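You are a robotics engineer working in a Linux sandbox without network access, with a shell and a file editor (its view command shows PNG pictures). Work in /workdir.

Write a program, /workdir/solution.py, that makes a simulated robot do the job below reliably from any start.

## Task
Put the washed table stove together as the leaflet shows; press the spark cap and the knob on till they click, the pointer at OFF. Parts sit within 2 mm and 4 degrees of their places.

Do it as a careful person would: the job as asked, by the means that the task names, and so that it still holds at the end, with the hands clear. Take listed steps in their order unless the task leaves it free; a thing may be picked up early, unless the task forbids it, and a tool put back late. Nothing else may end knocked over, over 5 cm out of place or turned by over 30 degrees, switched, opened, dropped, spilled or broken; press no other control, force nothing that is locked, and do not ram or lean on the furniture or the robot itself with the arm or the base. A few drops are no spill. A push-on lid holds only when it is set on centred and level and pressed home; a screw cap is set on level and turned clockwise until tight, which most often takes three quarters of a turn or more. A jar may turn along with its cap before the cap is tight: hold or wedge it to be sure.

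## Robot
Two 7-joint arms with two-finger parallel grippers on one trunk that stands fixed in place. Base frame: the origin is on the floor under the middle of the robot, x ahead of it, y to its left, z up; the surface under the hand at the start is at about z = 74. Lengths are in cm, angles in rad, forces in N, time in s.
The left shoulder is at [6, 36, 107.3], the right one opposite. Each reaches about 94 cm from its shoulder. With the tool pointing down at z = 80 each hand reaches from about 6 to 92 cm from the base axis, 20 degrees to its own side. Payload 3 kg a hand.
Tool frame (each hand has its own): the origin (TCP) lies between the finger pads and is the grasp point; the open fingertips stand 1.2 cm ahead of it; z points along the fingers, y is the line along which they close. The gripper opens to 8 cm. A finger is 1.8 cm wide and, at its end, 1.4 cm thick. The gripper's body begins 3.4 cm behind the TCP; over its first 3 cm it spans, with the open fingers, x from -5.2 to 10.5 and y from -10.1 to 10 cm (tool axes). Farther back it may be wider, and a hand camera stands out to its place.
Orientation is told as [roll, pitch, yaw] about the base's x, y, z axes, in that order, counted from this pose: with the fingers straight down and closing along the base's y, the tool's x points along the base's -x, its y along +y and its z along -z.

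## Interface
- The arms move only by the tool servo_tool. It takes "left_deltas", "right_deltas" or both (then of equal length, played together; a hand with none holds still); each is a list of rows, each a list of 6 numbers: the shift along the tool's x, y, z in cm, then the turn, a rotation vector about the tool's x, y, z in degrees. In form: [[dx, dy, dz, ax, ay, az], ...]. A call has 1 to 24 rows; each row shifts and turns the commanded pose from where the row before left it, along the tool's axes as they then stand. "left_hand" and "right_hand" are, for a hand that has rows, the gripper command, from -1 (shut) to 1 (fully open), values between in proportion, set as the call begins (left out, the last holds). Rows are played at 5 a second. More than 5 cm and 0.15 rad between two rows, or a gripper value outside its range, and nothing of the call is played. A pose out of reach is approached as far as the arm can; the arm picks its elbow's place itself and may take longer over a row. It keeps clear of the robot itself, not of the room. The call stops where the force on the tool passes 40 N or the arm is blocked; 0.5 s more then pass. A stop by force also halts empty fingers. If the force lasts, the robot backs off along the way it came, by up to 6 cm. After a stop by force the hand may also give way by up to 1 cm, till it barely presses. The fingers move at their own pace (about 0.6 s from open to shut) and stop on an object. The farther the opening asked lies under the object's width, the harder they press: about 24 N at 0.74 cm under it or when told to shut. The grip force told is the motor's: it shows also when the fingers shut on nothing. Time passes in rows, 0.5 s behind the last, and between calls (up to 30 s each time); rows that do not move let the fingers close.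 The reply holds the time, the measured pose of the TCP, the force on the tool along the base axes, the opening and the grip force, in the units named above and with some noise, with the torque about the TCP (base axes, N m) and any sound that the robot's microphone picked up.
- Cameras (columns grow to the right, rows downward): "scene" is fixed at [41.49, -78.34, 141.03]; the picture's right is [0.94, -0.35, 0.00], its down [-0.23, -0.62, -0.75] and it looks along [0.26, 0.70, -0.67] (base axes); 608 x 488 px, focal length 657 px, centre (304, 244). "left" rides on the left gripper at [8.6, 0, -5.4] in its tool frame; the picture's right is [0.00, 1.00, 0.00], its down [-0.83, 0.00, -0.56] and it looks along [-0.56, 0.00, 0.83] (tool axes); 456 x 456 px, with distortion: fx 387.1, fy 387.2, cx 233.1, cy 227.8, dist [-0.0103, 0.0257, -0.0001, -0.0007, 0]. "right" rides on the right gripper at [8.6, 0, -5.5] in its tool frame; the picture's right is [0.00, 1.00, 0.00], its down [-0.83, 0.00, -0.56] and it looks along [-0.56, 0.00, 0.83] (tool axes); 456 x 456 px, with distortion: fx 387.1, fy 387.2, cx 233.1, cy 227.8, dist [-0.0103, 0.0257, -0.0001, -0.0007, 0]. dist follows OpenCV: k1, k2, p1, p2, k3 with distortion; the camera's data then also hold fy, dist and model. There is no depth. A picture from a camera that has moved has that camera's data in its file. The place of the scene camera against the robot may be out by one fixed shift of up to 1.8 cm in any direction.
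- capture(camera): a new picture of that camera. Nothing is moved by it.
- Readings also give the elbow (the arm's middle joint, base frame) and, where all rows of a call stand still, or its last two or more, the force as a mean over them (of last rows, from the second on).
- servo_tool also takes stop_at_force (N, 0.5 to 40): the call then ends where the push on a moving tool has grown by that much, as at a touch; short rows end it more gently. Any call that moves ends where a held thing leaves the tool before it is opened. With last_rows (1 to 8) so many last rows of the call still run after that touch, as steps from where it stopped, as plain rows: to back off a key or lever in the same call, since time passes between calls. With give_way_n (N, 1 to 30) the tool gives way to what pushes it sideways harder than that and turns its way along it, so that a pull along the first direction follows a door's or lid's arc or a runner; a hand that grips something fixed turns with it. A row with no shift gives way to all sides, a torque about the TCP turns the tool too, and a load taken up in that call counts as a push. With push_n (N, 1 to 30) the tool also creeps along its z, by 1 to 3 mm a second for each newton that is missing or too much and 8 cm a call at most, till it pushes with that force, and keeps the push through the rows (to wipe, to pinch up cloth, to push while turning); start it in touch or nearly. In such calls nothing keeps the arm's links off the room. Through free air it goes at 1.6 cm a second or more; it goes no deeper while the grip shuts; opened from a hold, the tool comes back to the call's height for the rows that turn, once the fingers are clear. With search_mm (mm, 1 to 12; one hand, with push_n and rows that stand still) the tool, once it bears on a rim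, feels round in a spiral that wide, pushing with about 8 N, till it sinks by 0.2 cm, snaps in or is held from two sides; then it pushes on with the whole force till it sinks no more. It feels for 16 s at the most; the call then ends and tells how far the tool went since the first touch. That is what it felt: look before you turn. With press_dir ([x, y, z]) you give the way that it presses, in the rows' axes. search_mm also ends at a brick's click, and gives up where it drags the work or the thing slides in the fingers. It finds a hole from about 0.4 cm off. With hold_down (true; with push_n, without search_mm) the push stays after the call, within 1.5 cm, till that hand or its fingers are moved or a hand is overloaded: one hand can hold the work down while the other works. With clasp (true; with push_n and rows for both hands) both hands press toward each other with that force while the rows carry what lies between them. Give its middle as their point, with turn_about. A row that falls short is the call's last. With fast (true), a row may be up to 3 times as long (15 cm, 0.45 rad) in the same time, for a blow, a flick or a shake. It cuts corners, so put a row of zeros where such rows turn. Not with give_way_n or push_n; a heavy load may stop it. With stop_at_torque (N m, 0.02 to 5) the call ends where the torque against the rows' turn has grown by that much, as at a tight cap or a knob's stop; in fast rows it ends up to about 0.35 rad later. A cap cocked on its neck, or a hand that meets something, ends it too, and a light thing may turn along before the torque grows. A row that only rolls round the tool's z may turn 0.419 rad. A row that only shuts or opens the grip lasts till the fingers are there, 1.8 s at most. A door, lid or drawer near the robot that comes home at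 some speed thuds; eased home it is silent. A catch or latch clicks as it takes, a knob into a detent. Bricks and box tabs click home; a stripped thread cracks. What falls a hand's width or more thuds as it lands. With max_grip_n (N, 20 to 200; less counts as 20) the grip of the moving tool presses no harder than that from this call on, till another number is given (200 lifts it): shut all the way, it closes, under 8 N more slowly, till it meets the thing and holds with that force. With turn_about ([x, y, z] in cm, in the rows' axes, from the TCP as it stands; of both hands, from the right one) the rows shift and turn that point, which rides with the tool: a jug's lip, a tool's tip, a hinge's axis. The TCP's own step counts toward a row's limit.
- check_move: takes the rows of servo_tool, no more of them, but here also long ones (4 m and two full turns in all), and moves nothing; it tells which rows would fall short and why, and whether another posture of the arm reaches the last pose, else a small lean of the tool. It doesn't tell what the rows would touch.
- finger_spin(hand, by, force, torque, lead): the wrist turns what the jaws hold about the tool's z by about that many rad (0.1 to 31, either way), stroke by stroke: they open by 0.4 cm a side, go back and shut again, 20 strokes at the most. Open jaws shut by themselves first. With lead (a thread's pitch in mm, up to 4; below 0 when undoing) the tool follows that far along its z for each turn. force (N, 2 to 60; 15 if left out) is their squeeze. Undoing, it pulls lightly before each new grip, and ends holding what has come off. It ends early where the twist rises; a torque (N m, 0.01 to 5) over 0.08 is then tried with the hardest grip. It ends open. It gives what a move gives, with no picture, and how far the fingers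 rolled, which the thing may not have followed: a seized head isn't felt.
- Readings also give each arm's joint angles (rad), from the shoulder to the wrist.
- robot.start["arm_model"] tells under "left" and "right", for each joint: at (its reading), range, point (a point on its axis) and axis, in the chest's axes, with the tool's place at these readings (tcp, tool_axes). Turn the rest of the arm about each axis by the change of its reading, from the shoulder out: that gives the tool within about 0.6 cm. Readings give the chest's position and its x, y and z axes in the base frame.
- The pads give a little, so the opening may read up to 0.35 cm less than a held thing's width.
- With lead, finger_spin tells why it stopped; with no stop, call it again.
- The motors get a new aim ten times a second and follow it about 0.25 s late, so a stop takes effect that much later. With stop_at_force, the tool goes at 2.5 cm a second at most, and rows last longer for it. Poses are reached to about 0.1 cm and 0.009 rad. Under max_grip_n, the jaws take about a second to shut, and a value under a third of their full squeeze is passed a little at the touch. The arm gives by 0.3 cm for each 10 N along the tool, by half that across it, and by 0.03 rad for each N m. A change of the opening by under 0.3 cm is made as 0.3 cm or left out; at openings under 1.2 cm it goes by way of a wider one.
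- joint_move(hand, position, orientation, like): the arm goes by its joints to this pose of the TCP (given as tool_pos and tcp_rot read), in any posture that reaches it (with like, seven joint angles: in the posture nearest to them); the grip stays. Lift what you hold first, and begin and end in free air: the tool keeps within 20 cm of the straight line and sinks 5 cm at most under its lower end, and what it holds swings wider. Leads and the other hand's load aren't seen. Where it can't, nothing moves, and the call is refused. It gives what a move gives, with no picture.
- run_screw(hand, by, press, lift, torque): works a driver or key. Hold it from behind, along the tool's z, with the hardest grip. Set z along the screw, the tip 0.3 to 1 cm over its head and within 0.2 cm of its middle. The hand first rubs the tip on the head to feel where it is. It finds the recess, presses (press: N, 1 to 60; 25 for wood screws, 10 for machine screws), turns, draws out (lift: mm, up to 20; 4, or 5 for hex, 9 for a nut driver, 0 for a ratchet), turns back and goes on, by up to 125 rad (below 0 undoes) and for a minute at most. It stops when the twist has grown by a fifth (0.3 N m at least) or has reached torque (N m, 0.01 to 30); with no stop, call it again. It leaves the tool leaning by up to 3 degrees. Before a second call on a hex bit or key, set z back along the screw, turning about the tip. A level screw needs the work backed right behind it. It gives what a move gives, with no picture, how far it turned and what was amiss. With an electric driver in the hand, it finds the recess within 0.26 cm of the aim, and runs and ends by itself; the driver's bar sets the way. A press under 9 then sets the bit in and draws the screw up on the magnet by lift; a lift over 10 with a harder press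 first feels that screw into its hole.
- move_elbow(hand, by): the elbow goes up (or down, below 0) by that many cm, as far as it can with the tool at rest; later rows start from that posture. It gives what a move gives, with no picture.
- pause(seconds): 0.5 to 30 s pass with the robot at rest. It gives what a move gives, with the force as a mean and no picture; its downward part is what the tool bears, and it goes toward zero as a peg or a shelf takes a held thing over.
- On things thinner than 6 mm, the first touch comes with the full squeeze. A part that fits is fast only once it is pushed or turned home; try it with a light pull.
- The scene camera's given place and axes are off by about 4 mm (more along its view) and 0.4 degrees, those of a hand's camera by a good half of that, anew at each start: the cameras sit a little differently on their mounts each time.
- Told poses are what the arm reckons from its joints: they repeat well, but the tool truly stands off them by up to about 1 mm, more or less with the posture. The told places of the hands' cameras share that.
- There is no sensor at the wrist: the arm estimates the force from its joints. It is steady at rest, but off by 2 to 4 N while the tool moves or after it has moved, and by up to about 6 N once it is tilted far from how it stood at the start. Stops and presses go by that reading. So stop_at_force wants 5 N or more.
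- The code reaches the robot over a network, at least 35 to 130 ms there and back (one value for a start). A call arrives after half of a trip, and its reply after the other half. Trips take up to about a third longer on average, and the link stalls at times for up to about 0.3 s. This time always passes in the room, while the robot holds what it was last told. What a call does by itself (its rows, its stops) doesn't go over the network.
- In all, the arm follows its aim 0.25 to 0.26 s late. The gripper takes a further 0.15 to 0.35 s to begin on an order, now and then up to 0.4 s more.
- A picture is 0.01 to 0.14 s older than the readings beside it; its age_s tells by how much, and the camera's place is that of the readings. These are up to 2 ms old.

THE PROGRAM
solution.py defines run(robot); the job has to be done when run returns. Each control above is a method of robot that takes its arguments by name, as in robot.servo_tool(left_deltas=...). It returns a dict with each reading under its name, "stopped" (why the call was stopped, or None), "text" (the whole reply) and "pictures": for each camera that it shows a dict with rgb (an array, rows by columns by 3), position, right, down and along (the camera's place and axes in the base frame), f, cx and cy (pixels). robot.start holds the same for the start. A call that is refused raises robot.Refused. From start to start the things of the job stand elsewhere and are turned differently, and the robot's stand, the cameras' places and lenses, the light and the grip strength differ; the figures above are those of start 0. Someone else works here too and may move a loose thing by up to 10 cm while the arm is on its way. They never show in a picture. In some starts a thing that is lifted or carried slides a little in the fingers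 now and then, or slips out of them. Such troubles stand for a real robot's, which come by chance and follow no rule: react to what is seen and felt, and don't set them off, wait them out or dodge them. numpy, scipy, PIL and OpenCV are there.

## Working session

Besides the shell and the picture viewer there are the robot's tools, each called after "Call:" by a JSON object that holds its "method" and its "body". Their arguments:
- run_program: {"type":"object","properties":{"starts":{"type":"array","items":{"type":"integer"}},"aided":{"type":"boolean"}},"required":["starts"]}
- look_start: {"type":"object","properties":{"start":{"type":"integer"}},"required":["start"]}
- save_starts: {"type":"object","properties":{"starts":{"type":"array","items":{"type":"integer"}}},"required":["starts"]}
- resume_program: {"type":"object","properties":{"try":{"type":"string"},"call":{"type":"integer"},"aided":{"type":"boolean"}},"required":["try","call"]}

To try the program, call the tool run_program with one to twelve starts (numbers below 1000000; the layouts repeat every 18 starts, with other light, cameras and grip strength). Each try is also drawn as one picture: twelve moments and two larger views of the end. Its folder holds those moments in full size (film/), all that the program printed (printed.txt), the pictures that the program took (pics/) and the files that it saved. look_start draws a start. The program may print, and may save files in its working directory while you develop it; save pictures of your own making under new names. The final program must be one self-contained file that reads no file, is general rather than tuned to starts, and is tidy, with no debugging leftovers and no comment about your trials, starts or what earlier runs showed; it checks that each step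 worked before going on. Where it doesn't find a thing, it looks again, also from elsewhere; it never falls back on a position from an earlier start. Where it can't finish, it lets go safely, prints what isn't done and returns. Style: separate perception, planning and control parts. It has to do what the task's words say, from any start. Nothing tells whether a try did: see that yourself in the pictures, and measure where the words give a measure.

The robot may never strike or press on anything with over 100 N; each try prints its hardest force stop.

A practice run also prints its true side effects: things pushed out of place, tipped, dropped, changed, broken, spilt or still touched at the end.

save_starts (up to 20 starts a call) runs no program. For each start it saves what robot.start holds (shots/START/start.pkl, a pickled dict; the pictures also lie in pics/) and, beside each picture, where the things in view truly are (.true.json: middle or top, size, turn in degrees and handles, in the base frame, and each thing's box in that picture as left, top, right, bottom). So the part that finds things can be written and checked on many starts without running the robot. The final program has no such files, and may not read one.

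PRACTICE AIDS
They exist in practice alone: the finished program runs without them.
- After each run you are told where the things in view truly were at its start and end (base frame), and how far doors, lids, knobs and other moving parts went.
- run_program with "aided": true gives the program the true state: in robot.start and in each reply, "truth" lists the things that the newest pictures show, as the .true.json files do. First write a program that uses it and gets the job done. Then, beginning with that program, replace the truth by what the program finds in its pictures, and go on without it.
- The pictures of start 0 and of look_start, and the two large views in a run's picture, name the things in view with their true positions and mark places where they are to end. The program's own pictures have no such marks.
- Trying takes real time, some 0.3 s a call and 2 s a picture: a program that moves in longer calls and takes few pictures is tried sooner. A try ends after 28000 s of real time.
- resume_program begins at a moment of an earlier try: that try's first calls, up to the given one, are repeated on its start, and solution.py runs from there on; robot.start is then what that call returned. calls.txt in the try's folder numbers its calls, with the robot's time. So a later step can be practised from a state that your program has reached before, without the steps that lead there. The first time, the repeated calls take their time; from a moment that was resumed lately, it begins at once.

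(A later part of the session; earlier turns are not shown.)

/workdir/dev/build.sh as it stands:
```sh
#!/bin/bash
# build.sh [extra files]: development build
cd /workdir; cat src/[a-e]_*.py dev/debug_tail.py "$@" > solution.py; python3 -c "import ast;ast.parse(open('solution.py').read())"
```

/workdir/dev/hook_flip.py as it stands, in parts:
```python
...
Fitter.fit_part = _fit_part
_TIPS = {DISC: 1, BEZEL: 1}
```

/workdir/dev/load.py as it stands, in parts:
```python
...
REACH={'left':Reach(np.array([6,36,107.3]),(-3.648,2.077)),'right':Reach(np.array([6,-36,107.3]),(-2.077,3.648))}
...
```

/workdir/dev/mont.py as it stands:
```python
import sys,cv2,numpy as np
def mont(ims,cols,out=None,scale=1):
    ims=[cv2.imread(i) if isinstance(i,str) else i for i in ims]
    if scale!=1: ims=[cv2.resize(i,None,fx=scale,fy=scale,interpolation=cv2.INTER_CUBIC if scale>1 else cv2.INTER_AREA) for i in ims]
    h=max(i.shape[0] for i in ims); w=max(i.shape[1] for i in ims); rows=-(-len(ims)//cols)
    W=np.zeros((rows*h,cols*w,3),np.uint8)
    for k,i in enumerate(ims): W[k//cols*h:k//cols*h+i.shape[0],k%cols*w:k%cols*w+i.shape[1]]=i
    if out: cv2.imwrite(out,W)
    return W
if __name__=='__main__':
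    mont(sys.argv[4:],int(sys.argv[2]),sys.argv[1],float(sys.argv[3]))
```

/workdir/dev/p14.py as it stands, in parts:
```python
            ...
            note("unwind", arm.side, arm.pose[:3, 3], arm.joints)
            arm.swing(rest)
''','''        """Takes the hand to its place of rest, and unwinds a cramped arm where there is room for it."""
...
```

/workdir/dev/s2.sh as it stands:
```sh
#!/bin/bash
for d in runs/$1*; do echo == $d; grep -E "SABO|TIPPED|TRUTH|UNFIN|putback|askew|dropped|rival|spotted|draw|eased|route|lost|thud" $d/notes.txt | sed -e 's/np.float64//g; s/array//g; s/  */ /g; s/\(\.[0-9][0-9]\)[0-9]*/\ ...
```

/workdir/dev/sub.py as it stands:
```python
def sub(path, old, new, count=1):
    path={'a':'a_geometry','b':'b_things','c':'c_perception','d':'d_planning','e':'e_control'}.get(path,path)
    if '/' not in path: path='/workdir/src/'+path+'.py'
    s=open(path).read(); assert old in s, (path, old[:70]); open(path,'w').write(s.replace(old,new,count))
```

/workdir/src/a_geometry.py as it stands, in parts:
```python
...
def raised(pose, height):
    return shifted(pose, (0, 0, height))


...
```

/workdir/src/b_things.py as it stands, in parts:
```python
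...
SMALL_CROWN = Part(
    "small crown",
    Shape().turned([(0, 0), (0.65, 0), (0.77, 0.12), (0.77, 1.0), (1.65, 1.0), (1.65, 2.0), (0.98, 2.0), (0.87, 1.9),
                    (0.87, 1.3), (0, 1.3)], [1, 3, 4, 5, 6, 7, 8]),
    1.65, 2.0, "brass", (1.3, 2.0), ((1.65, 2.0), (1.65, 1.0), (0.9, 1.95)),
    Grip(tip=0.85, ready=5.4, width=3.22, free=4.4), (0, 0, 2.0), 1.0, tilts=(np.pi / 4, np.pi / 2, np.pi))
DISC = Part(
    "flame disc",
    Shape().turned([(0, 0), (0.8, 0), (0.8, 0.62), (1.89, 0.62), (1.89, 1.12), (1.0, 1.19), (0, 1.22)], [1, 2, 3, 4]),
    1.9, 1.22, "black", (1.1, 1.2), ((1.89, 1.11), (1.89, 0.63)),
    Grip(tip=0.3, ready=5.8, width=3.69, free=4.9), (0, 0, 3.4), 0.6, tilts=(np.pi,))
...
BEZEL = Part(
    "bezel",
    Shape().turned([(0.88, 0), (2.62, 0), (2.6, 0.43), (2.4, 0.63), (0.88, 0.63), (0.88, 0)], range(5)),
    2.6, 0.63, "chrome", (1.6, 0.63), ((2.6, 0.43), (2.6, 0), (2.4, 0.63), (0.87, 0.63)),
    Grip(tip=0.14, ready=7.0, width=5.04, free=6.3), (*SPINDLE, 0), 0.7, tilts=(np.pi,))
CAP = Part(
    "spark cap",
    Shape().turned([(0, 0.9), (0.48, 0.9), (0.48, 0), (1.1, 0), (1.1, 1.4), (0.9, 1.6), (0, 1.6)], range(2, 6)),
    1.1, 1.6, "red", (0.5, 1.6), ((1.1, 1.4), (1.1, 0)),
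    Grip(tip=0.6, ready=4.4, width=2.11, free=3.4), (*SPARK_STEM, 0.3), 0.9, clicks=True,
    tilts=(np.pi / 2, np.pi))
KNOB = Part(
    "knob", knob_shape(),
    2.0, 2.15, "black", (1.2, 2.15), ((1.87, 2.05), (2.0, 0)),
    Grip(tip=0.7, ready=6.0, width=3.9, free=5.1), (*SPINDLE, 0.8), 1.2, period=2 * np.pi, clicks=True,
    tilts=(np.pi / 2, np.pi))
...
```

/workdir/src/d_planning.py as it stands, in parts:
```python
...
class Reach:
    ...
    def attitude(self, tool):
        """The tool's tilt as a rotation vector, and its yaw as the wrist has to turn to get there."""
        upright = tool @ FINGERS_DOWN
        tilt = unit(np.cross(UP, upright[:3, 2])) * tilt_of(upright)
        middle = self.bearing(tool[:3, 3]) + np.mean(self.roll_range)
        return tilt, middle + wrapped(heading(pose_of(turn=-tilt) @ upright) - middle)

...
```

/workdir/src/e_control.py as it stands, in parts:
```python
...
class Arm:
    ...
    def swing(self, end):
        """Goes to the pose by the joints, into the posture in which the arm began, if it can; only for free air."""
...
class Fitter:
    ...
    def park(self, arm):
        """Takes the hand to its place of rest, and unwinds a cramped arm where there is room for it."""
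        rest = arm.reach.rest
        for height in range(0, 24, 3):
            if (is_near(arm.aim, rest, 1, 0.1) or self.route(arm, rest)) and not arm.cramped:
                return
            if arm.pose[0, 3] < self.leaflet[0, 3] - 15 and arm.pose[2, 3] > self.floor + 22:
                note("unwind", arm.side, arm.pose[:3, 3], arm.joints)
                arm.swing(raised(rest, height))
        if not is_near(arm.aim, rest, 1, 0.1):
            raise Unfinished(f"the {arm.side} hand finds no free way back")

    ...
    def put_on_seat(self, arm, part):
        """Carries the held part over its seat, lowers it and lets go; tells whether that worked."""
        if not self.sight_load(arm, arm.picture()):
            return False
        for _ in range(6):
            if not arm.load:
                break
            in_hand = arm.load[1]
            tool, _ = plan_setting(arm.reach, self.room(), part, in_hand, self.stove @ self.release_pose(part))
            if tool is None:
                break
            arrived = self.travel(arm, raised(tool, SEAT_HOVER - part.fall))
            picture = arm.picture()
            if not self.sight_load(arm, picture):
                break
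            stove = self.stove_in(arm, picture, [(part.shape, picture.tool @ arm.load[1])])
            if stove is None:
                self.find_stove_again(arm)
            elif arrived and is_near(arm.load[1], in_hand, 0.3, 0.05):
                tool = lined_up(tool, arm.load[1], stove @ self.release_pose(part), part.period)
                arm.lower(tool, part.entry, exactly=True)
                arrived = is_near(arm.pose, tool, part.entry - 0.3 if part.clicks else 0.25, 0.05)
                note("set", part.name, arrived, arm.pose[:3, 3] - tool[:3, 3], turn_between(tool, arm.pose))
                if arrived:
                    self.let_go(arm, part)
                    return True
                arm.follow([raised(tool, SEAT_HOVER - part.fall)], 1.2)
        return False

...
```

Call:
{"method": "resume_program", "body": {"try": "028_start72", "call": 122, "aided": true}}

```text
start 72: the program ran to its end; ended at 231 s after 8 calls; force stops 0; side effects: ts centre is still touched; picture: runs/030_start72/film.png
truly, at the start (base frame, cm): blue spill dish middle [73.0, -25.1, 74.7], turned -96.0 degrees; burner body middle [57.6, -26.2, 75.4], turned -134.0 degrees; small brass crown middle [66.2, 13.8, 75.0], turned -85.0 degrees; small flame disc middle [60.0, 11.3, 74.6], turned 5.0 degrees; large brass crown middle [60.5, -39.5, 74.7], turned 108.0 degrees; black flame ring middle [58.9, 28.3, 74.5], turned -32.0 degrees; pan support middle [80.3, 24.2, 77.0], turned 87.0 degrees; chrome bezel middle [77.0, -38.7, 74.3], turned -82.0 degrees; stove knob middle [83.7, -39.5, 75.1], turned 98.0 degrees; red spark cap middle [52.5, 1.2, 74.8], turned 92.0 degrees; table stove middle [68.5, -4.0, 77.5], turned -90.0 degrees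; steel katori bowl middle [47.8, -58.5, 75.4], turned 90.0 degrees; coconut cham-cham middle [61.8, -62.3, 75.5], turned -180.0 degrees; press handle middle [59.8, 44.3, 74.8], turned -180.0 degrees
truly, at the end (base frame, cm): blue spill dish middle [71.0, -4.1, 79.7], turned -96.0 degrees; burner body middle [71.0, -4.0, 80.5], turned -119.0 degrees; small brass crown middle [71.0, -4.0, 82.0], turned 20.0 degrees; small flame disc middle [44.0, 26.6, 99.5], turned 22.0 degrees; large brass crown middle [60.5, -39.5, 74.7], turned 108.0 degrees; black flame ring middle [58.9, 28.3, 74.5], turned -32.0 degrees; pan support middle [80.3, 24.2, 77.0], turned 87.0 degrees; chrome bezel middle [77.0, -38.7, 74.3], turned -82.0 degrees; stove knob middle [83.7, -39.5, 75.1], turned 98.0 degrees; red spark cap middle [52.5, 1.2, 74.8], turned 92.0 degrees; steel katori bowl middle [47.8, -58.5, 75.4], turned 90.0 degrees; steel noodle bowl middle [46.8, 45.3, 75.4], turned -90.0 degrees; press handle middle [59.8, 44.3, 74.8], turned -180.0 degrees; steel barrel middle [44.8, 54.8, 76.6], turned -90.0 degrees; steel katori bowl middle [47.8, -69.5, 75.4], turned 90.0 degrees; coconut cham-cham middle [61.8, -62.3, 75.5], turned -180.0 degrees
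(38, 45, 102) it found no way there; nothing moved
(38, 45, 108) it found no way there; nothing moved
(38, 45, 114) it found no way there; nothing moved
(38, 45, 120) it found no way there; nothing moved
(50, 45, 102) it found no way there; nothing moved
(50, 45, 112) it found no way there; nothing moved
(55, 30, 110) it found no way there; nothing moved
(30, 60, 110) it found no way there; nothing moved
```

```bash
cd /workdir/dev && python3 - <<'E'
from sub import sub
sub('e','for height in range(0, 24, 3):','for _ in range(6):')
sub('e','arm.swing(raised(rest, height))','arm.swing(rest)')
s=open('hook_flip.py').read()
s=s.replace("_TIPS = {DISC: 1, BEZEL: 1}","_TIPS = {SMALL_CROWN: 1, DISC: 1, BEZEL: 1, CAP: 1, KNOB: 1}")
open('hook_flip.py','w').write(s)
E
cd .. && bash dev/build.sh dev/hook_flip.py
```

```text
(no output)
```

Call:
{"method": "run_program", "body": {"starts": [72,77,82,85], "aided": true}}

```text
start 72: the program ran to its end; ended at 1081 s after 504 calls; force stops 0; side effects: none; picture: runs/031_start72/film.png
truly, at the start (base frame, cm): blue spill dish middle [73.0, -25.1, 74.7], turned -96.0 degrees; burner body middle [57.6, -26.2, 75.4], turned -134.0 degrees; small brass crown middle [66.2, 13.8, 75.0], turned -85.0 degrees; small flame disc middle [60.0, 11.3, 74.6], turned 5.0 degrees; large brass crown middle [60.5, -39.5, 74.7], turned 108.0 degrees; black flame ring middle [58.9, 28.3, 74.5], turned -32.0 degrees; pan support middle [80.3, 24.2, 77.0], turned 87.0 degrees; chrome bezel middle [77.0, -38.7, 74.3], turned -82.0 degrees; stove knob middle [83.7, -39.5, 75.1], turned 98.0 degrees; red spark cap middle [52.5, 1.2, 74.8], turned 92.0 degrees; table stove middle [68.5, -4.0, 77.5], turned -90.0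 degrees; steel katori bowl middle [47.8, -58.5, 75.4], turned 90.0 degrees; coconut cham-cham middle [61.8, -62.3, 75.5], turned -180.0 degrees; press handle middle [59.8, 44.3, 74.8], turned -180.0 degrees
truly, at the end (base frame, cm): blue spill dish middle [70.9, -4.0, 79.7], turned -96.0 degrees; burner body middle [71.0, -4.0, 80.5], turned -133.0 degrees; small brass crown middle [71.1, -4.0, 82.0], turned 144.0 degrees; small flame disc middle [71.1, -4.0, 83.0], turned 5.0 degrees; large brass crown middle [71.0, -4.0, 81.4], turned 143.0 degrees; black flame ring middle [71.1, -4.0, 82.1], turned -61.0 degrees; pan support middle [71.0, -4.0, 82.0], turned 90.0 degrees; chrome bezel middle [59.2, -9.3, 79.3], turned -40.0 degrees; stove knob middle [59.2, -9.2, 80.9], turned -90.0 degrees; red spark cap middle [59.0, 1.8, 80.1], turned 48.0 degrees; dough roll middle [36.3, 45.3, 76.4], turned -90.0 degrees; dough saucer middle [36.3, 45.3, 74.6], turned 90.0 degrees; steel barrel middle [44.8, 54.8, 76.6], turned -90.0 degrees; steel noodle bowl middle [46.8, 45.3, 75.4], turned -90.0 degrees; wooden piston middle [35.8, 54.8, 75.6], turned -90.0 degrees; table stove middle [68.5, -4.0, 77.5], turned -90.0 degrees
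The stove is put together.

start 77: the program ran to its end; ended at 909 s after 452 calls; force stops 0; side effects: none; picture: runs/031_start77/film.png
truly, at the start (base frame, cm): blue spill dish middle [62.7, -10.3, 74.7], turned -89.0 degrees; burner body middle [47.8, -10.9, 75.4], turned -17.0 degrees; small brass crown middle [52.1, 31.5, 75.0], turned 126.0 degrees; small flame disc middle [46.0, 31.4, 74.6], turned 101.0 degrees; large brass crown middle [47.5, -24.4, 74.7], turned -124.0 degrees; black flame ring middle [47.5, 41.9, 74.5], turned -173.0 degrees; pan support middle [70.3, 38.2, 77.0], turned -95.0 degrees; chrome bezel middle [58.7, -23.5, 74.3], turned -109.0 degrees; stove knob middle [71.4, -22.2, 75.1], turned -74.0 degrees; red spark cap middle [58.4, 43.4, 74.8], turned -33.0 degrees; table stove middle [58.5, 11.0, 77.5], turned -90.0 degrees; coconut cham-cham middle [51.8, -47.2, 75.5], turned -180.0 degrees; steel katori bowl middle [37.8, -43.5, 75.4], turned 90.0 degrees; stove leaflet middle [80.3, 4.7, 88.7], turned -88.0 degrees; sweets plate middle [51.8, -50.0, 74.8], turned 90.0 degrees; coconut cham-cham middle [51.8, -52.7, 75.5], turned -180.0 degrees
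truly, at the end (base frame, cm): blue spill dish middle [60.9, 11.0, 79.7], turned -89.0 degrees; burner body middle [61.0, 11.1, 80.5], turned 28.0 degrees; small brass crown middle [61.0, 11.1, 82.0], turned 168.0 degrees; small flame disc middle [61.0, 11.1, 83.0], turned 112.0 degrees; large brass crown middle [61.0, 11.1, 81.4], turned -94.0 degrees; black flame ring middle [61.0, 11.1, 82.1], turned 133.0 degrees; pan support middle [60.9, 11.1, 82.0], turned -180.0 degrees; chrome bezel middle [49.2, 5.8, 79.3], turned 149.0 degrees; stove knob middle [49.2, 5.8, 80.9], turned -90.0 degrees; red spark cap middle [49.0, 16.8, 80.1], turned 109.0 degrees; steel katori bowl middle [37.8, -43.5, 75.4], turned 90.0 degrees; steel katori bowl middle [37.8, -54.5, 75.4], turned 90.0 degrees; coconut cham-cham middle [51.8, -47.2, 75.5], turned -180.0 degrees; table stove middle [58.5, 11.0, 77.5], turned -90.0 degrees; coconut cham-cham middle [51.8, -52.7, 75.5], turned -180.0 degrees; sweets plate middle [51.8, -50.0, 74.8], turned 90.0 degrees
solution.py:1112: RuntimeWarning: invalid value encountered in arccos
  forearm_cone = np.arccos((FOREARM ** 2 + stretch ** 2 - UPPER_ARM ** 2) / (2 * FOREARM * stretch)) + 0.21
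The stove is put together.

start 82: the program ran to its end; ended at 749 s after 281 calls; force stops 8, the hardest at 46 N; side effects: none; picture: runs/031_start82/film.png
truly, at the start (base frame, cm): blue spill dish middle [64.9, -8.9, 74.7], turned -90.0 degrees; burner body middle [44.1, -7.4, 75.4], turned 47.0 degrees; small brass crown middle [45.7, 31.9, 75.0], turned 83.0 degrees; small flame disc middle [43.1, 38.4, 74.6], turned -156.0 degrees; large brass crown middle [49.7, -22.2, 74.7], turned 31.0 degrees; black flame ring middle [53.1, 47.5, 74.5], turned -10.0 degrees; pan support middle [60.5, 32.2, 77.0], turned 2.0 degrees; chrome bezel middle [64.3, -24.6, 74.3], turned -91.0 degrees; stove knob middle [71.4, -24.6, 75.1], turned 47.0 degrees; red spark cap middle [49.1, 39.1, 74.8], turned -85.0 degrees; table stove middle [58.5, 11.0, 77.5], turned -90.0 degrees; stove leaflet middle [81.4, 5.2, 88.7], turned -89.0 degrees; press handle middle [49.8, 59.3, 74.8], turned -180.0 degrees
truly, at the end (base frame, cm): 
solution.py:1112: RuntimeWarning: invalid value encountered in arccos
  forearm_cone = np.arccos((FOREARM ** 2 + stretch ** 2 - UPPER_ARM ** 2) / (2 * FOREARM * stretch)) + 0.21
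Stopped: the small crown does not go home
Not done: small crown (not fitted); flame disc (not fitted); large crown (not fitted); flame ring (not fitted); pan support (not fitted); bezel (not fitted); spark cap (not fitted); knob (not fitted)

start 85: the program ran to its end; ended at 253 s after 127 calls; force stops 1, the hardest at 55 N; side effects: none; picture: runs/031_start85/film.png
truly, at the start (base frame, cm): blue spill dish middle [65.1, -12.1, 74.7], turned -91.0 degrees; burner body middle [44.1, -9.7, 75.4], turned 116.0 degrees; small brass crown middle [47.6, 34.6, 75.0], turned -90.0 degrees; small flame disc middle [50.4, 28.8, 74.6], turned -146.0 degrees; large brass crown middle [48.2, -22.6, 74.7], turned -167.0 degrees; black flame ring middle [50.5, 49.0, 74.5], turned 24.0 degrees; pan support middle [69.8, 39.2, 77.0], turned 34.0 degrees; chrome bezel middle [58.6, -24.7, 74.3], turned -91.0 degrees; stove knob middle [80.1, -22.7, 75.1], turned -133.0 degrees; red spark cap middle [47.7, 39.7, 74.8], turned -69.0 degrees; table stove middle [58.5, 11.0, 77.5], turned -90.0 degrees; stove leaflet middle [80.7, 4.0, 88.7], turned -92.0 degrees; press handle middle [49.8, 59.3, 74.8], turned -180.0 degrees
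truly, at the end (base frame, cm): blue spill dish middle [61.0, 11.0, 79.7], turned -92.0 degrees; burner body middle [61.0, 11.0, 80.5], turned 147.0 degrees; small flame disc middle [51.4, 28.7, 74.6], turned -142.0 degrees; large brass crown middle [48.2, -22.6, 74.7], turned -167.0 degrees; black flame ring middle [50.5, 49.0, 74.5], turned 24.0 degrees; pan support middle [69.8, 39.2, 77.0], turned 34.0 degrees; chrome bezel middle [58.6, -24.7, 74.3], turned -91.0 degrees; red spark cap middle [47.7, 39.7, 74.8], turned -69.0 degrees; table stove middle [58.5, 11.0, 77.5], turned -90.0 degrees; steel katori bowl middle [37.8, -43.5, 75.4], turned 90.0 degrees; steel katori bowl middle [37.8, -54.5, 75.4], turned 90.0 degrees; coconut cham-cham middle [51.8, -47.2, 75.5], turned -180.0 degrees; press handle middle [49.8, 59.3, 74.8], turned -180.0 degrees; coconut cham-cham middle [51.8, -52.7, 75.5], turned -180.0 degrees; sweets plate middle [51.8, -50.0, 74.8], turned 90.0 degrees; steel noodle bowl middle [36.8, 60.3, 75.4], turned -90.0 degrees
solution.py:1112: RuntimeWarning: invalid value encountered in arccos
  forearm_cone = np.arccos((FOREARM ** 2 + stretch ** 2 - UPPER_ARM ** 2) / (2 * FOREARM * stretch)) + 0.21
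Traceback (most recent call last):
  File "solution.py", line 1994, in run
    try: _run0(robot)
         ~~~~~^^^^^^^
  File "solution.py", line 1959, in run
    stage()
    ~~~~~^^
  File "solution.py", line 1936, in assemble
    self.fit_part(part)
    ~~~~~~~~~~~~~^^^^^^
  File "solution.py", line 2027, in _fit_part
    if part in self.loose: _tip(self, part)
                           ~~~~^^^^^^^^^^^^
  File "solution.py", line 2016, in _tip
    try: self.put_back(arm)
         ~~~~~~~~~~~~~^^^^^
  File "solution.py", line 1817, in put_back
    part = arm.load[0]
           ~~~~~~~~^^^
TypeError: 'NoneType' object is not subscriptable
```

```bash
cd /workdir && bash dev/s2.sh 031 125 45 | grep -v eased
```

```text
== runs/031_start72
[88s c43 p16] spotted spark cap [52.49 1.19 74.86] True
[147s c81 p24] SABOTAGE small crown ('left', (([-0.50, 0.13, 0. ]), (-1.83)))
[190s c96 p25] putback small crown [ 56.93 -26.15 75.87] (([-0. , -0.85, 0. ]), (-3.14)) [ 0.02 -0.00 -0.03]
[215s c106 p27] dropped small crown [ 59.33 -26.21 75.06] 0.00:0.79 [ 59.33 -26.21 75.06] 0.00:0.79 [ 59.33 -26.21 75.06] 0.0
[215s c106 p27] TIPPED small crown [ 59.33 -26.21 75.06] 0.0 [{'name': 'small brass crown', 'centre': [59.3, -26.2, 75.0], 's
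[258s c129 p31] SABOTAGE flame disc ('left', (([-0.50, 0.13, 0. ]), (-1.83)))
[296s c142 p32] route failed left True [ 58.99 -13.62 99.14] [ 58.33 -26.19 83.19]
[313s c148 p32] route failed left True [ 52.48 -10.98 101.91] [ 56.56 -26.15 83.19]
[339s c156 p32] putback flame disc [60.25 12.22 78.69] (([-1.30, 0.34, 0. ]), (1.30)) [ 0.01 -0.04 0.04]
[352s c163 p34] dropped flame disc [60.68 13.66 74.67] 3.14:0.72 [60.68 13.66 74.67] 3.14:0.71 [60.68 13.66 74.68] 3.12:0.69 
[352s c163 p34] TIPPED flame disc [60.68 13.66 74.67] 3.14 [{'name': 'small flame disc', 'centre': [60.7, 13.8, 74.6], 'size'
[380s c174 p35] route failed left True [ 59.05 -13.19 95.28] [ 58.33 -26.19 83.19]
[397s c179 p35] route failed left True [ 52.68 -10.92 101.99] [ 56.56 -26.15 83.19]
[424s c187 p35] putback flame disc [60.91 14.72 78.69] (([-1.30, 0.34, 0. ]), (1.30)) [-0.04 -0.01 0.03]
[437s c194 p37] dropped flame disc [61.63 17.86 74.67] 0.00:0.85 [61.63 17.86 74.67] 0.00:0.85 [61.63 17.86 74.67] 0.00:0.85 
[462s c205 p39] route failed left True [69.3 0.1 88.37] [71.03 -3.89 88.44]
[467s c208 p39] route failed left True [67.01 10.03 99.9 ] [ 38. 45. 102.]
[673s c320 p57] SABOTAGE bezel ('right', (([-0.36, -0.36, 0. ]), (-0.78)))
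[724s c336 p58] putback bezel [57.63 28.16 78.69] (([-0. , -1.35, 0. ]), (3.14)) [-0.04 -0.00 0.02]
[751s c346 p60] dropped bezel [56.08 28.04 74.38] 3.14:0.62 [56.08 28.04 74.38] 3.14:0.61 [56.06 28.04 74.45] 3.13:0.57 8
[751s c346 p60] TIPPED bezel [56.08 28.04 74.38] 3.14 [{'name': 'chrome bezel', 'centre': [56.0, 28.1, 74.4], 'size': [5.2, 5
[783s c359 p61] putback bezel [56.08 29.45 78.69] (([-1.35, 0. , 0. ]), (1.57)) [ 0.00 0.01 -0.01]
[796s c366 p63] dropped bezel [56.28 31.57 74.38] 0.00:0.68 [56.28 31.57 74.38] 0.00:0.68 [56.28 31.57 74.38] 0.00:0.68 8
[835s c386 p67] SABOTAGE spark cap None
[881s c418 p72] SABOTAGE knob ('right', (([ 0.13, -0.50, 0. ]), (0.26)))
[919s c432 p73] putback knob [ 61.14 -39.46 76.33 ] (([0. , 0.85, 0. ]), (1.11e-16)) [ 0.01 -0.09 0.03 ]
[930s c439 p75] dropped knob [ 60.59 -39.99 76.07] 1.57:0.83 [ 60.59 -40. 76.07] 1.57:0.82 [ 60.57 -40.00 76.12] 1.57:0.78 7
[930s c439 p75] TIPPED knob [ 60.59 -39.99 76.07] 1.57 [{'name': 'stove knob', 'centre': [60.6, -40.0, 76.0], 'size': [4.0, 4
[968s c453 p76] putback knob [56.18 28.07 75.92] (([ 0. , -0.52, 0. ]), (0.0)) [-0.03 0.03 -0.03]
[993s c463 p78] dropped knob [56.17 27.98 75.14] 0.00:0.92 [56.17 27.98 75.14] 0.00:0.92 [56.17 27.98 75.14] 0.00:0.92 10
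== runs/031_start77
[156s c80 p23] SABOTAGE small crown ('left', (([-0.42, 0.73, 0. ]), (0.52)))
[165s c84 p24] spotted small crown [52.21 31.46 75.18] True
[165s c84 p24] TIPPED small crown [52.21 31.46 75.18] 0.0 [{'name': 'small brass crown', 'centre': [52.1, 31.5, 75.0], 'size'
[189s c101 p28] SABOTAGE flame disc ('right', (([ 0.45, -0.26, 0. ]), (1.04)))
[206s c106 p28] route failed right True [ 46.23 31.49 101.79] [46.01 31.60 79.58]
[226s c115 p30] spotted flame disc [46.01 31.48 74.79 ] True
[226s c115 p30] TIPPED flame disc [46.01 31.48 74.79 ] 0.0 [{'name': 'small flame disc', 'centre': [46.0, 31.4, 74.6], 'size'
[403s c215 p47] SABOTAGE bezel ('right', (([ 0.50, -0.13, 0. ]), (1.30)))
[443s c229 p48] putback bezel [ 58.76 -24.87 78.81] (([ 1.35, -0. , 0. ]), (-1.57)) [-0.02 0.01 -0.03]
[459s c237 p50] dropped bezel [ 58.9 -27.19 74.49] 3.14:0.52 [ 58.90 -27.19 74.49] 3.14:0.51 [ 58.90 -27.19 74.49] 3.14:0.51 
[459s c237 p50] TIPPED bezel [ 58.9 -27.19 74.49] 3.14 [{'name': 'chrome bezel', 'centre': [58.7, -23.3, 79.1], 'size': [5.2,
[506s c250 p51] putback bezel [ 58.83 -28.42 78.81] (([ 1.35, -0. , 0. ]), (-1.57)) [-0.00 0.03 0.05]
[522s c258 p53] dropped bezel [ 58.99 -29.2 74.49] 0.00:0.59 [ 58.99 -29.2 74.49] 0.00:0.59 [ 58.99 -29.2 74.49] 0.00:0.59 12
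[575s c277 p57] SABOTAGE spark cap ('left', (([-0.45, -0.26, 0. ]), (-1.04)))
[613s c291 p58] putback spark cap [59.18 43.92 75.74] (([-0.60, 0.60, 0. ]), (0.78)) [0.02 0.03 0.04]
[624s c298 p60] dropped spark cap [58.09 43.46 75.28 ] 1.57:0.69 [58.09 43.46 75.28 ] 1.57:0.69 [58.13 43.47 75.16] 1.56:0.65
[624s c298 p60] TIPPED spark cap [58.09 43.46 75.28 ] 1.57 [{'name': 'red spark cap', 'centre': [58.0, 43.5, 75.1], 'size': [
[655s c310 p61] putback spark cap [58.47 43.10 75.74] (([ 0.60, 0.60, -0. ]), (-0.78)) [ 0.03 -0.01 0.07]
[668s c317 p63] dropped spark cap [58.24 43.46 74.98 ] 0.00:0.83 [58.24 43.46 74.98 ] 0.00:0.83 [58.24 43.46 74.98 ] 0.00:0.8
[732s c359 p69] SABOTAGE knob ('right', (([ 0.45, -0.26, 0. ]), (1.04)))
[768s c372 p70] putback knob [ 59.49 -29.22 76.50] (([0. , 0.85, 0. ]), (0.0)) [-0.00 -0.03 -0.05]
[779s c379 p72] dropped knob [ 58.96 -29.32 76.19 ] 1.57:0.73 [ 58.96 -29.32 76.19 ] 1.57:0.73 [ 58.97 -29.32 76.15] 1.57:0.6
[779s c379 p72] TIPPED knob [ 58.96 -29.32 76.19 ] 1.57 [{'name': 'stove knob', 'centre': [58.9, -29.3, 76.0], 'size': [4.0, 
[807s c391 p73] putback knob [ 59.21 -29.30 76.62 ] (([0., 0., 0.]), (0.0)) [-0.00 -0.08 0.07 ]
[818s c398 p75] dropped knob [ 59.46 -29.08 75.25] 0.00:0.84 [ 59.46 -29.08 75.25] 0.00:0.84 [ 59.46 -29.08 75.25] 0.00:0.84 
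== runs/031_start82
[200s c99 p25] spotted small crown [45.60 31.88 75.00] True
[200s c99 p25] TIPPED small crown [45.60 31.88 75.00] 0.0 [{'name': 'small brass crown', 'centre': [45.7, 31.9, 75.0], 'size'
[220s c111 p27] lost small crown [45.5 31.92 87.21] 0.0
[220s c111 p27] route failed left True [45.5 31.92 87.21] [61.00 11.01 87.52]
[229s c118 p30] dropped small crown [48.63 37.04 75.00] 3.14:0.93 [48.63 37.04 75.00] 3.14:0.92 [48.67 37.05 74.93] 3.13:0.88
[248s c121 p30] route failed right True [ 49.94 34.52 102.73] [48.63 37.04 79.65]
[270s c131 p33] dropped small crown [48.59 36.99 75.00] 3.14:0.91 [48.59 36.99 75.00] 3.14:0.90 [48.61 36.99 74.96] 3.13:0.87
[279s c133 p34] spotted spark cap [49.20 39.68 74.80] True
[279s c133 p34] spotted flame ring [53.09 47.52 74.56] True
[279s c133 p34] spotted pan support [60.43 32.17 77.04] True
[279s c133 p34] spotted flame disc [43.02 38.44 74.61] True
[291s c136 p34] route failed right True [ 47.98 31.13 102.06] [48.59 36.99 79.64]
[307s c142 p35] route failed left True [ 44.38 35.74 102.37] [45.18 35.07 91.75]
[321s c148 p37] dropped small crown [48.59 36.98 75.00] 3.14:0.93 [48.59 36.98 75.00] 3.14:0.93 [48.59 36.98 75.01] 3.14:0.89
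[341s c151 p37] route failed right True [ 49.04 31.98 102.06] [48.59 36.98 79.64]
[357s c157 p38] route failed left True [ 44.96 35.98 102.37] [45.18 35.06 91.75]
[371s c163 p40] dropped small crown [48.62 36.99 75.00] 3.14:0.95 [48.62 36.99 75.00] 3.14:0.94 [48.63 37.00 74.98] 3.14:0.90
[391s c166 p40] route failed right True [ 48.99 31.16 102.05] [48.62 36.99 79.64]
[414s c176 p43] dropped small crown [48.59 37.01 75.00] 3.14:0.93 [48.59 37.01 75.00] 3.14:0.93 [48.58 37.01 75.03] 3.14:0.90
[432s c179 p43] route failed right True [ 49.63 36.63 102.22] [48.59 37.01 79.64]
[448s c185 p44] route failed left True [ 44.53 35.84 102.97] [45.18 35.09 91.75]
[462s c191 p46] dropped small crown [48.60 37.00 75.00] 3.14:0.94 [48.60 37.00 75.00] 3.14:0.94 [48.60 37. 75.02] 3.14:0.90 8
[482s c194 p46] route failed right True [ 49.36 31.99 102.16] [48.60 37.00 79.64]
[505s c204 p49] dropped small crown [48.58 36.99 75.00] 3.14:0.91 [48.58 36.99 75.00] 3.14:0.91 [48.53 36.99 75.13] 3.14:0.88
[523s c207 p49] route failed right True [ 49.61 36.64 102.1 ] [48.58 36.99 79.64]
[538s c213 p50] route failed left True [ 44.46 35.84 102.84] [45.17 35.08 91.75]
[553s c219 p52] dropped small crown [48.6 37.03 75.00] 3.14:0.92 [48.59 37.03 75.00] 3.14:0.92 [48.58 37.02 75.07] 3.14:0.89 
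[573s c222 p52] route failed right True [ 49.6 33.39 102.39] [48.6 37.03 79.65]
[596s c232 p55] dropped small crown [48.60 37.01 75.00] 3.14:0.91 [48.60 37.01 75.00] 3.14:0.91 [48.59 37.01 75.04] 3.14:0.87
[605s c234 p56] spotted spark cap [49.17 39.64 74.80] True
[605s c234 p56] spotted pan support [60.36 32.13 77.04] True
[605s c234 p56] spotted flame ring [53.05 47.47 74.56] True
[605s c234 p56] spotted flame disc [43.00 38.40 74.61] True
[618s c237 p56] route failed right True [ 49.16 33.54 102.23] [48.60 37.01 79.65]
[632s c243 p57] route failed left True [ 44.09 35.88 102.16] [45.30 35.20 91.75]
[646s c249 p59] dropped small crown [48.60 37.01 75.00] 3.14:0.93 [48.60 37.01 75.00] 3.14:0.92 [48.60 37.01 75.01] 3.14:0.88
[655s c251 p60] spotted spark cap [49.23 39.70 74.80] True
[655s c251 p60] spotted flame ring [53.11 47.56 74.56] True
[655s c251 p60] spotted pan support [60.48 32.22 77.04] True
[655s c251 p60] spotted flame disc [43.06 38.45 74.61] True
[667s c254 p60] route failed right True [ 49.01 31.91 102.06] [48.60 37.01 79.64]
[690s c264 p63] dropped small crown [48.62 37.00 75.00] 3.14:0.93 [48.62 37.00 75.00] 3.14:0.92 [48.64 37.00 74.97] 3.14:0.87
[708s c267 p63] route failed right True [ 49.44 36.57 102.12] [48.62 37.00 79.64]
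[723s c273 p64] route failed left True [ 44.3 35.82 102.61] [45.21 35.08 91.75]
[737s c279 p66] dropped small crown [48.59 37.02 75.00] 3.14:0.92 [48.59 37.02 75.00] 3.14:0.92 [48.58 37.02 75.05] 3.14:0.88
== runs/031_start85
[166s c84 p24] SABOTAGE small crown ('right', (([ 0.45, -0.26, 0. ]), (1.04)))
[182s c88 p24] route failed right True [ 48.03 32.63 102.18] [47.66 34.83 79.75]
[203s c97 p26] spotted small crown [47.67 34.74 75.12 ] True
[203s c97 p26] TIPPED small crown [47.67 34.74 75.12 ] 0.0 [{'name': 'small brass crown', 'centre': [47.6, 34.6, 75.0], 'size
[234s c117 p30] SABOTAGE flame disc ('left', (([-0.50, 0.13, 0. ]), (-1.83)))
[253s c127 p31] lost flame disc [50.38 28.85 78.22] 0.0
```

```bash
cd /workdir && for r in 72 77 82 85; do echo $r; grep -B1 "route failed" runs/031_start$r/notes.txt | grep -E "reply|route" | sed 's/  */ /g' | cut -c1-230 | head -7; done; cd dev; python3 - <<'E'
from load import *
for run,a,b in (('031_start82',119,121),('031_start82',139,142),('031_start72',140,148),('031_start72',203,208)):
    print(run)
    for e in pickle.load(open(f'/workdir/runs/{run}/log.pkl','rb')):
        if a<=e['call']<=b:
            t,y=REACH[e['side']].attitude(e['pose']); print(e['call'],e['side'],e['pose'][:3,3].round(0),t[:2],round(y,2),np.array(e['joints']))
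mx={'left':[],'right':[]}
for d in sorted(glob.glob('/workdir/runs/02[17]*')):
    L=pickle.load(open(d+'/log.pkl','rb'))
    for s,sg in (('left',-1),('right',1)): mx[s].append(round(max(sg*e['pose'][1,3] for e in L if e['side']==s)))
print(mx)
E
```

```text
72
[296s c142 p32] route failed left True [ 58.99 -13.62 99.14] [ 58.332 -26.197 83.199]
[313s c148 p32] route failed left True [ 52.48 -10.98 101.91] [ 56.565 -26.151 83.199]
[380s c174 p35] route failed left True [ 59.05 -13.19 95.28] [ 58.334 -26.199 83.199]
[397s c179 p35] route failed left True [ 52.68 -10.92 101.99] [ 56.568 -26.153 83.199]
[462s c205 p39] route failed left True [69.3 0.1 88.37] [71.035 -3.891 88.444]
[467s c208 p39] route failed left True [67.01 10.03 99.9 ] [ 38. 45. 102.]
77
[206s c106 p28] reply right [ 46.23 31.49 101.79] [-0.5, -1.3, 4.1] 5.8 stopped in row 2 (right hand): the force on the tool changed by as much as was asked (hand on the other arm); the commanded pose now lies on the row's line, a
[206s c106 p28] route failed right True [ 46.23 31.49 101.79] [46.014 31.606 79.588]
82
[180s c90 p23] route failed right True [ 44.78 23.61 101.94] [45.572 31.904 79.648]
[220s c111 p27] route failed left True [45.5 31.92 87.21] [61.004 11.016 87.529]
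[248s c121 p30] reply right [ 49.94 34.52 102.73] [1.9, 2.1, 0.2] 5.42 stopped in row 12 (right hand): the force on the tool passed its limit at 46 N (the readings are from after the stop) (hand on the other arm); the commanded po
[248s c121 p30] route failed right True [ 49.94 34.52 102.73] [48.634 37.042 79.658]
[291s c136 p34] reply right [ 47.98 31.13 102.06] [1.6, 1.2, 1.9] 5.42 stopped in row 9 (left hand): the force on the tool passed its limit at 40 N (the readings are from after the stop) (hand on the other arm); the commanded pose
[291s c136 p34] route failed right True [ 47.98 31.13 102.06] [48.593 36.991 79.648]
[307s c142 p35] route failed left True [ 44.38 35.74 102.37] [45.182 35.075 91.753]
85
[182s c88 p24] reply right [ 48.03 32.63 102.18] [-1.1, 1.4, -1.3] 5.39 stopped in row 9 (left hand): the force on the tool passed its limit at 55 N (the readings are from after the stop) (hand on the other arm); the commanded pos
[182s c88 p24] route failed right True [ 48.03 32.63 102.18] [47.665 34.836 79.759]
031_start82
119 left [ 38.  45. 102.] [-0. -0.] -0.0 [-0.18 -0.64 -0.1   2.81 -0.07  0.97 -0.22]
120 right [ 45.  10. 102.] [ 0.32 -0.32] 2.61 [ 1.17  0.07 -0.31  2.29 -0.06  0.33 -1.7 ]
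121 right [ 50.  35. 103.] [ 0.55 -0.41] 3.91 [ 1.    0.68  0.01  1.46 -0.18  0.33 -2.75]
031_start82
139 right [ 40. -28. 104.] [ 0.07 -0.08] 0.16 [ 0.24 -0.64 -0.02  2.79  0.05  0.9   0.02]
140 right [ 38. -45. 104.] [ 0.01 -0.  ] 0.0 [-0.05 -0.67 -0.23  2.78 -0.16  1.02 -0.14]
141 right [ 38. -45. 102.] [ 0. -0.] 0.0 [-0.05 -0.65 -0.23  2.81 -0.17  0.97 -0.14]
142 left [ 44.  36. 102.] [-0.11  0.11] 0.49 [-0.15 -0.38  0.12  2.58  0.17  1.06  0.35]
031_start72
140 left [60. 11. 78.] [-0.5   0.13] -1.83 [ 2.63 -0.92 -2.31  2.04 -0.24  0.49 -1.51]
141 left [ 59. -12.  99.] [-0.19 -0.77] -2.63 [ 2.85 -0.93 -1.84  1.89 -1.88  1.   -0.79]
142 left [ 59. -14.  99.] [-0.17 -0.85] -2.7 [ 2.86 -1.41 -1.56  1.9  -2.28  1.42 -1.  ]
143 left [ 58. -14. 102.] [-0.17 -0.85] -2.7 [ 2.85 -1.38 -1.51  1.92 -2.23  1.46 -1.01]
144 left [ 40.  38. 102.] [-0.01 -0.1 ] -0.3 [ 1.13 -1.4  -1.06  2.73 -1.1   1.53  0.48]
145 left [ 38.  45. 102.] [ 0. -0.] -0.0 [ 0.98 -1.4  -1.06  2.7  -1.04  1.62  0.59]
146 left [ 38.  45. 102.] [ 0. -0.] -0.0 [ 0.97 -1.4  -1.06  2.7  -1.04  1.62  0.59]
147 left [ 50.  -2. 102.] [ 0.   -0.91] -2.1 [ 2.52 -0.71 -1.53  2.31 -1.84  1.22 -0.14]
148 left [ 52. -11. 102.] [ 0.   -1.06] -2.47 [ 2.86 -1.11 -1.6   2.11 -2.22  1.62 -0.59]
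031_start72
203 left [62. 18. 78.] [-0. -0.] -0.79 [ 2.52 -0.97 -2.18  1.98 -1.12  0.85  0.2 ]
205 left [69.  0. 88.] [ 0.   -0.01] -0.57 [ 2.85 -1.51 -1.6   1.34 -1.51  1.55  0.49]
206 left [68.  0. 91.] [ 0.   -0.01] -0.57 [ 2.83 -1.43 -1.62  1.38 -1.43  1.55  0.5 ]
207 left [ 68.   0. 100.] [ 0.   -0.01] -0.57 [ 2.86 -1.32 -1.55  1.32 -1.34  1.65  0.48]
208 left [ 67.  10. 100.] [ 0.   -0.01] -0.46 [ 2.55 -1.31 -1.5   1.6  -1.31  1.63  0.56]
{'left': [4, 12, 8, 10, -1, 26, 8, 9, 13, 4, 8, 16, 8, -1, 9, -1, 20], 'right': [6, 11, 16, 16, 11, 11, 16, 1, 11, 6, 21, 11, 16, 11, 1, 11, 15]}
```

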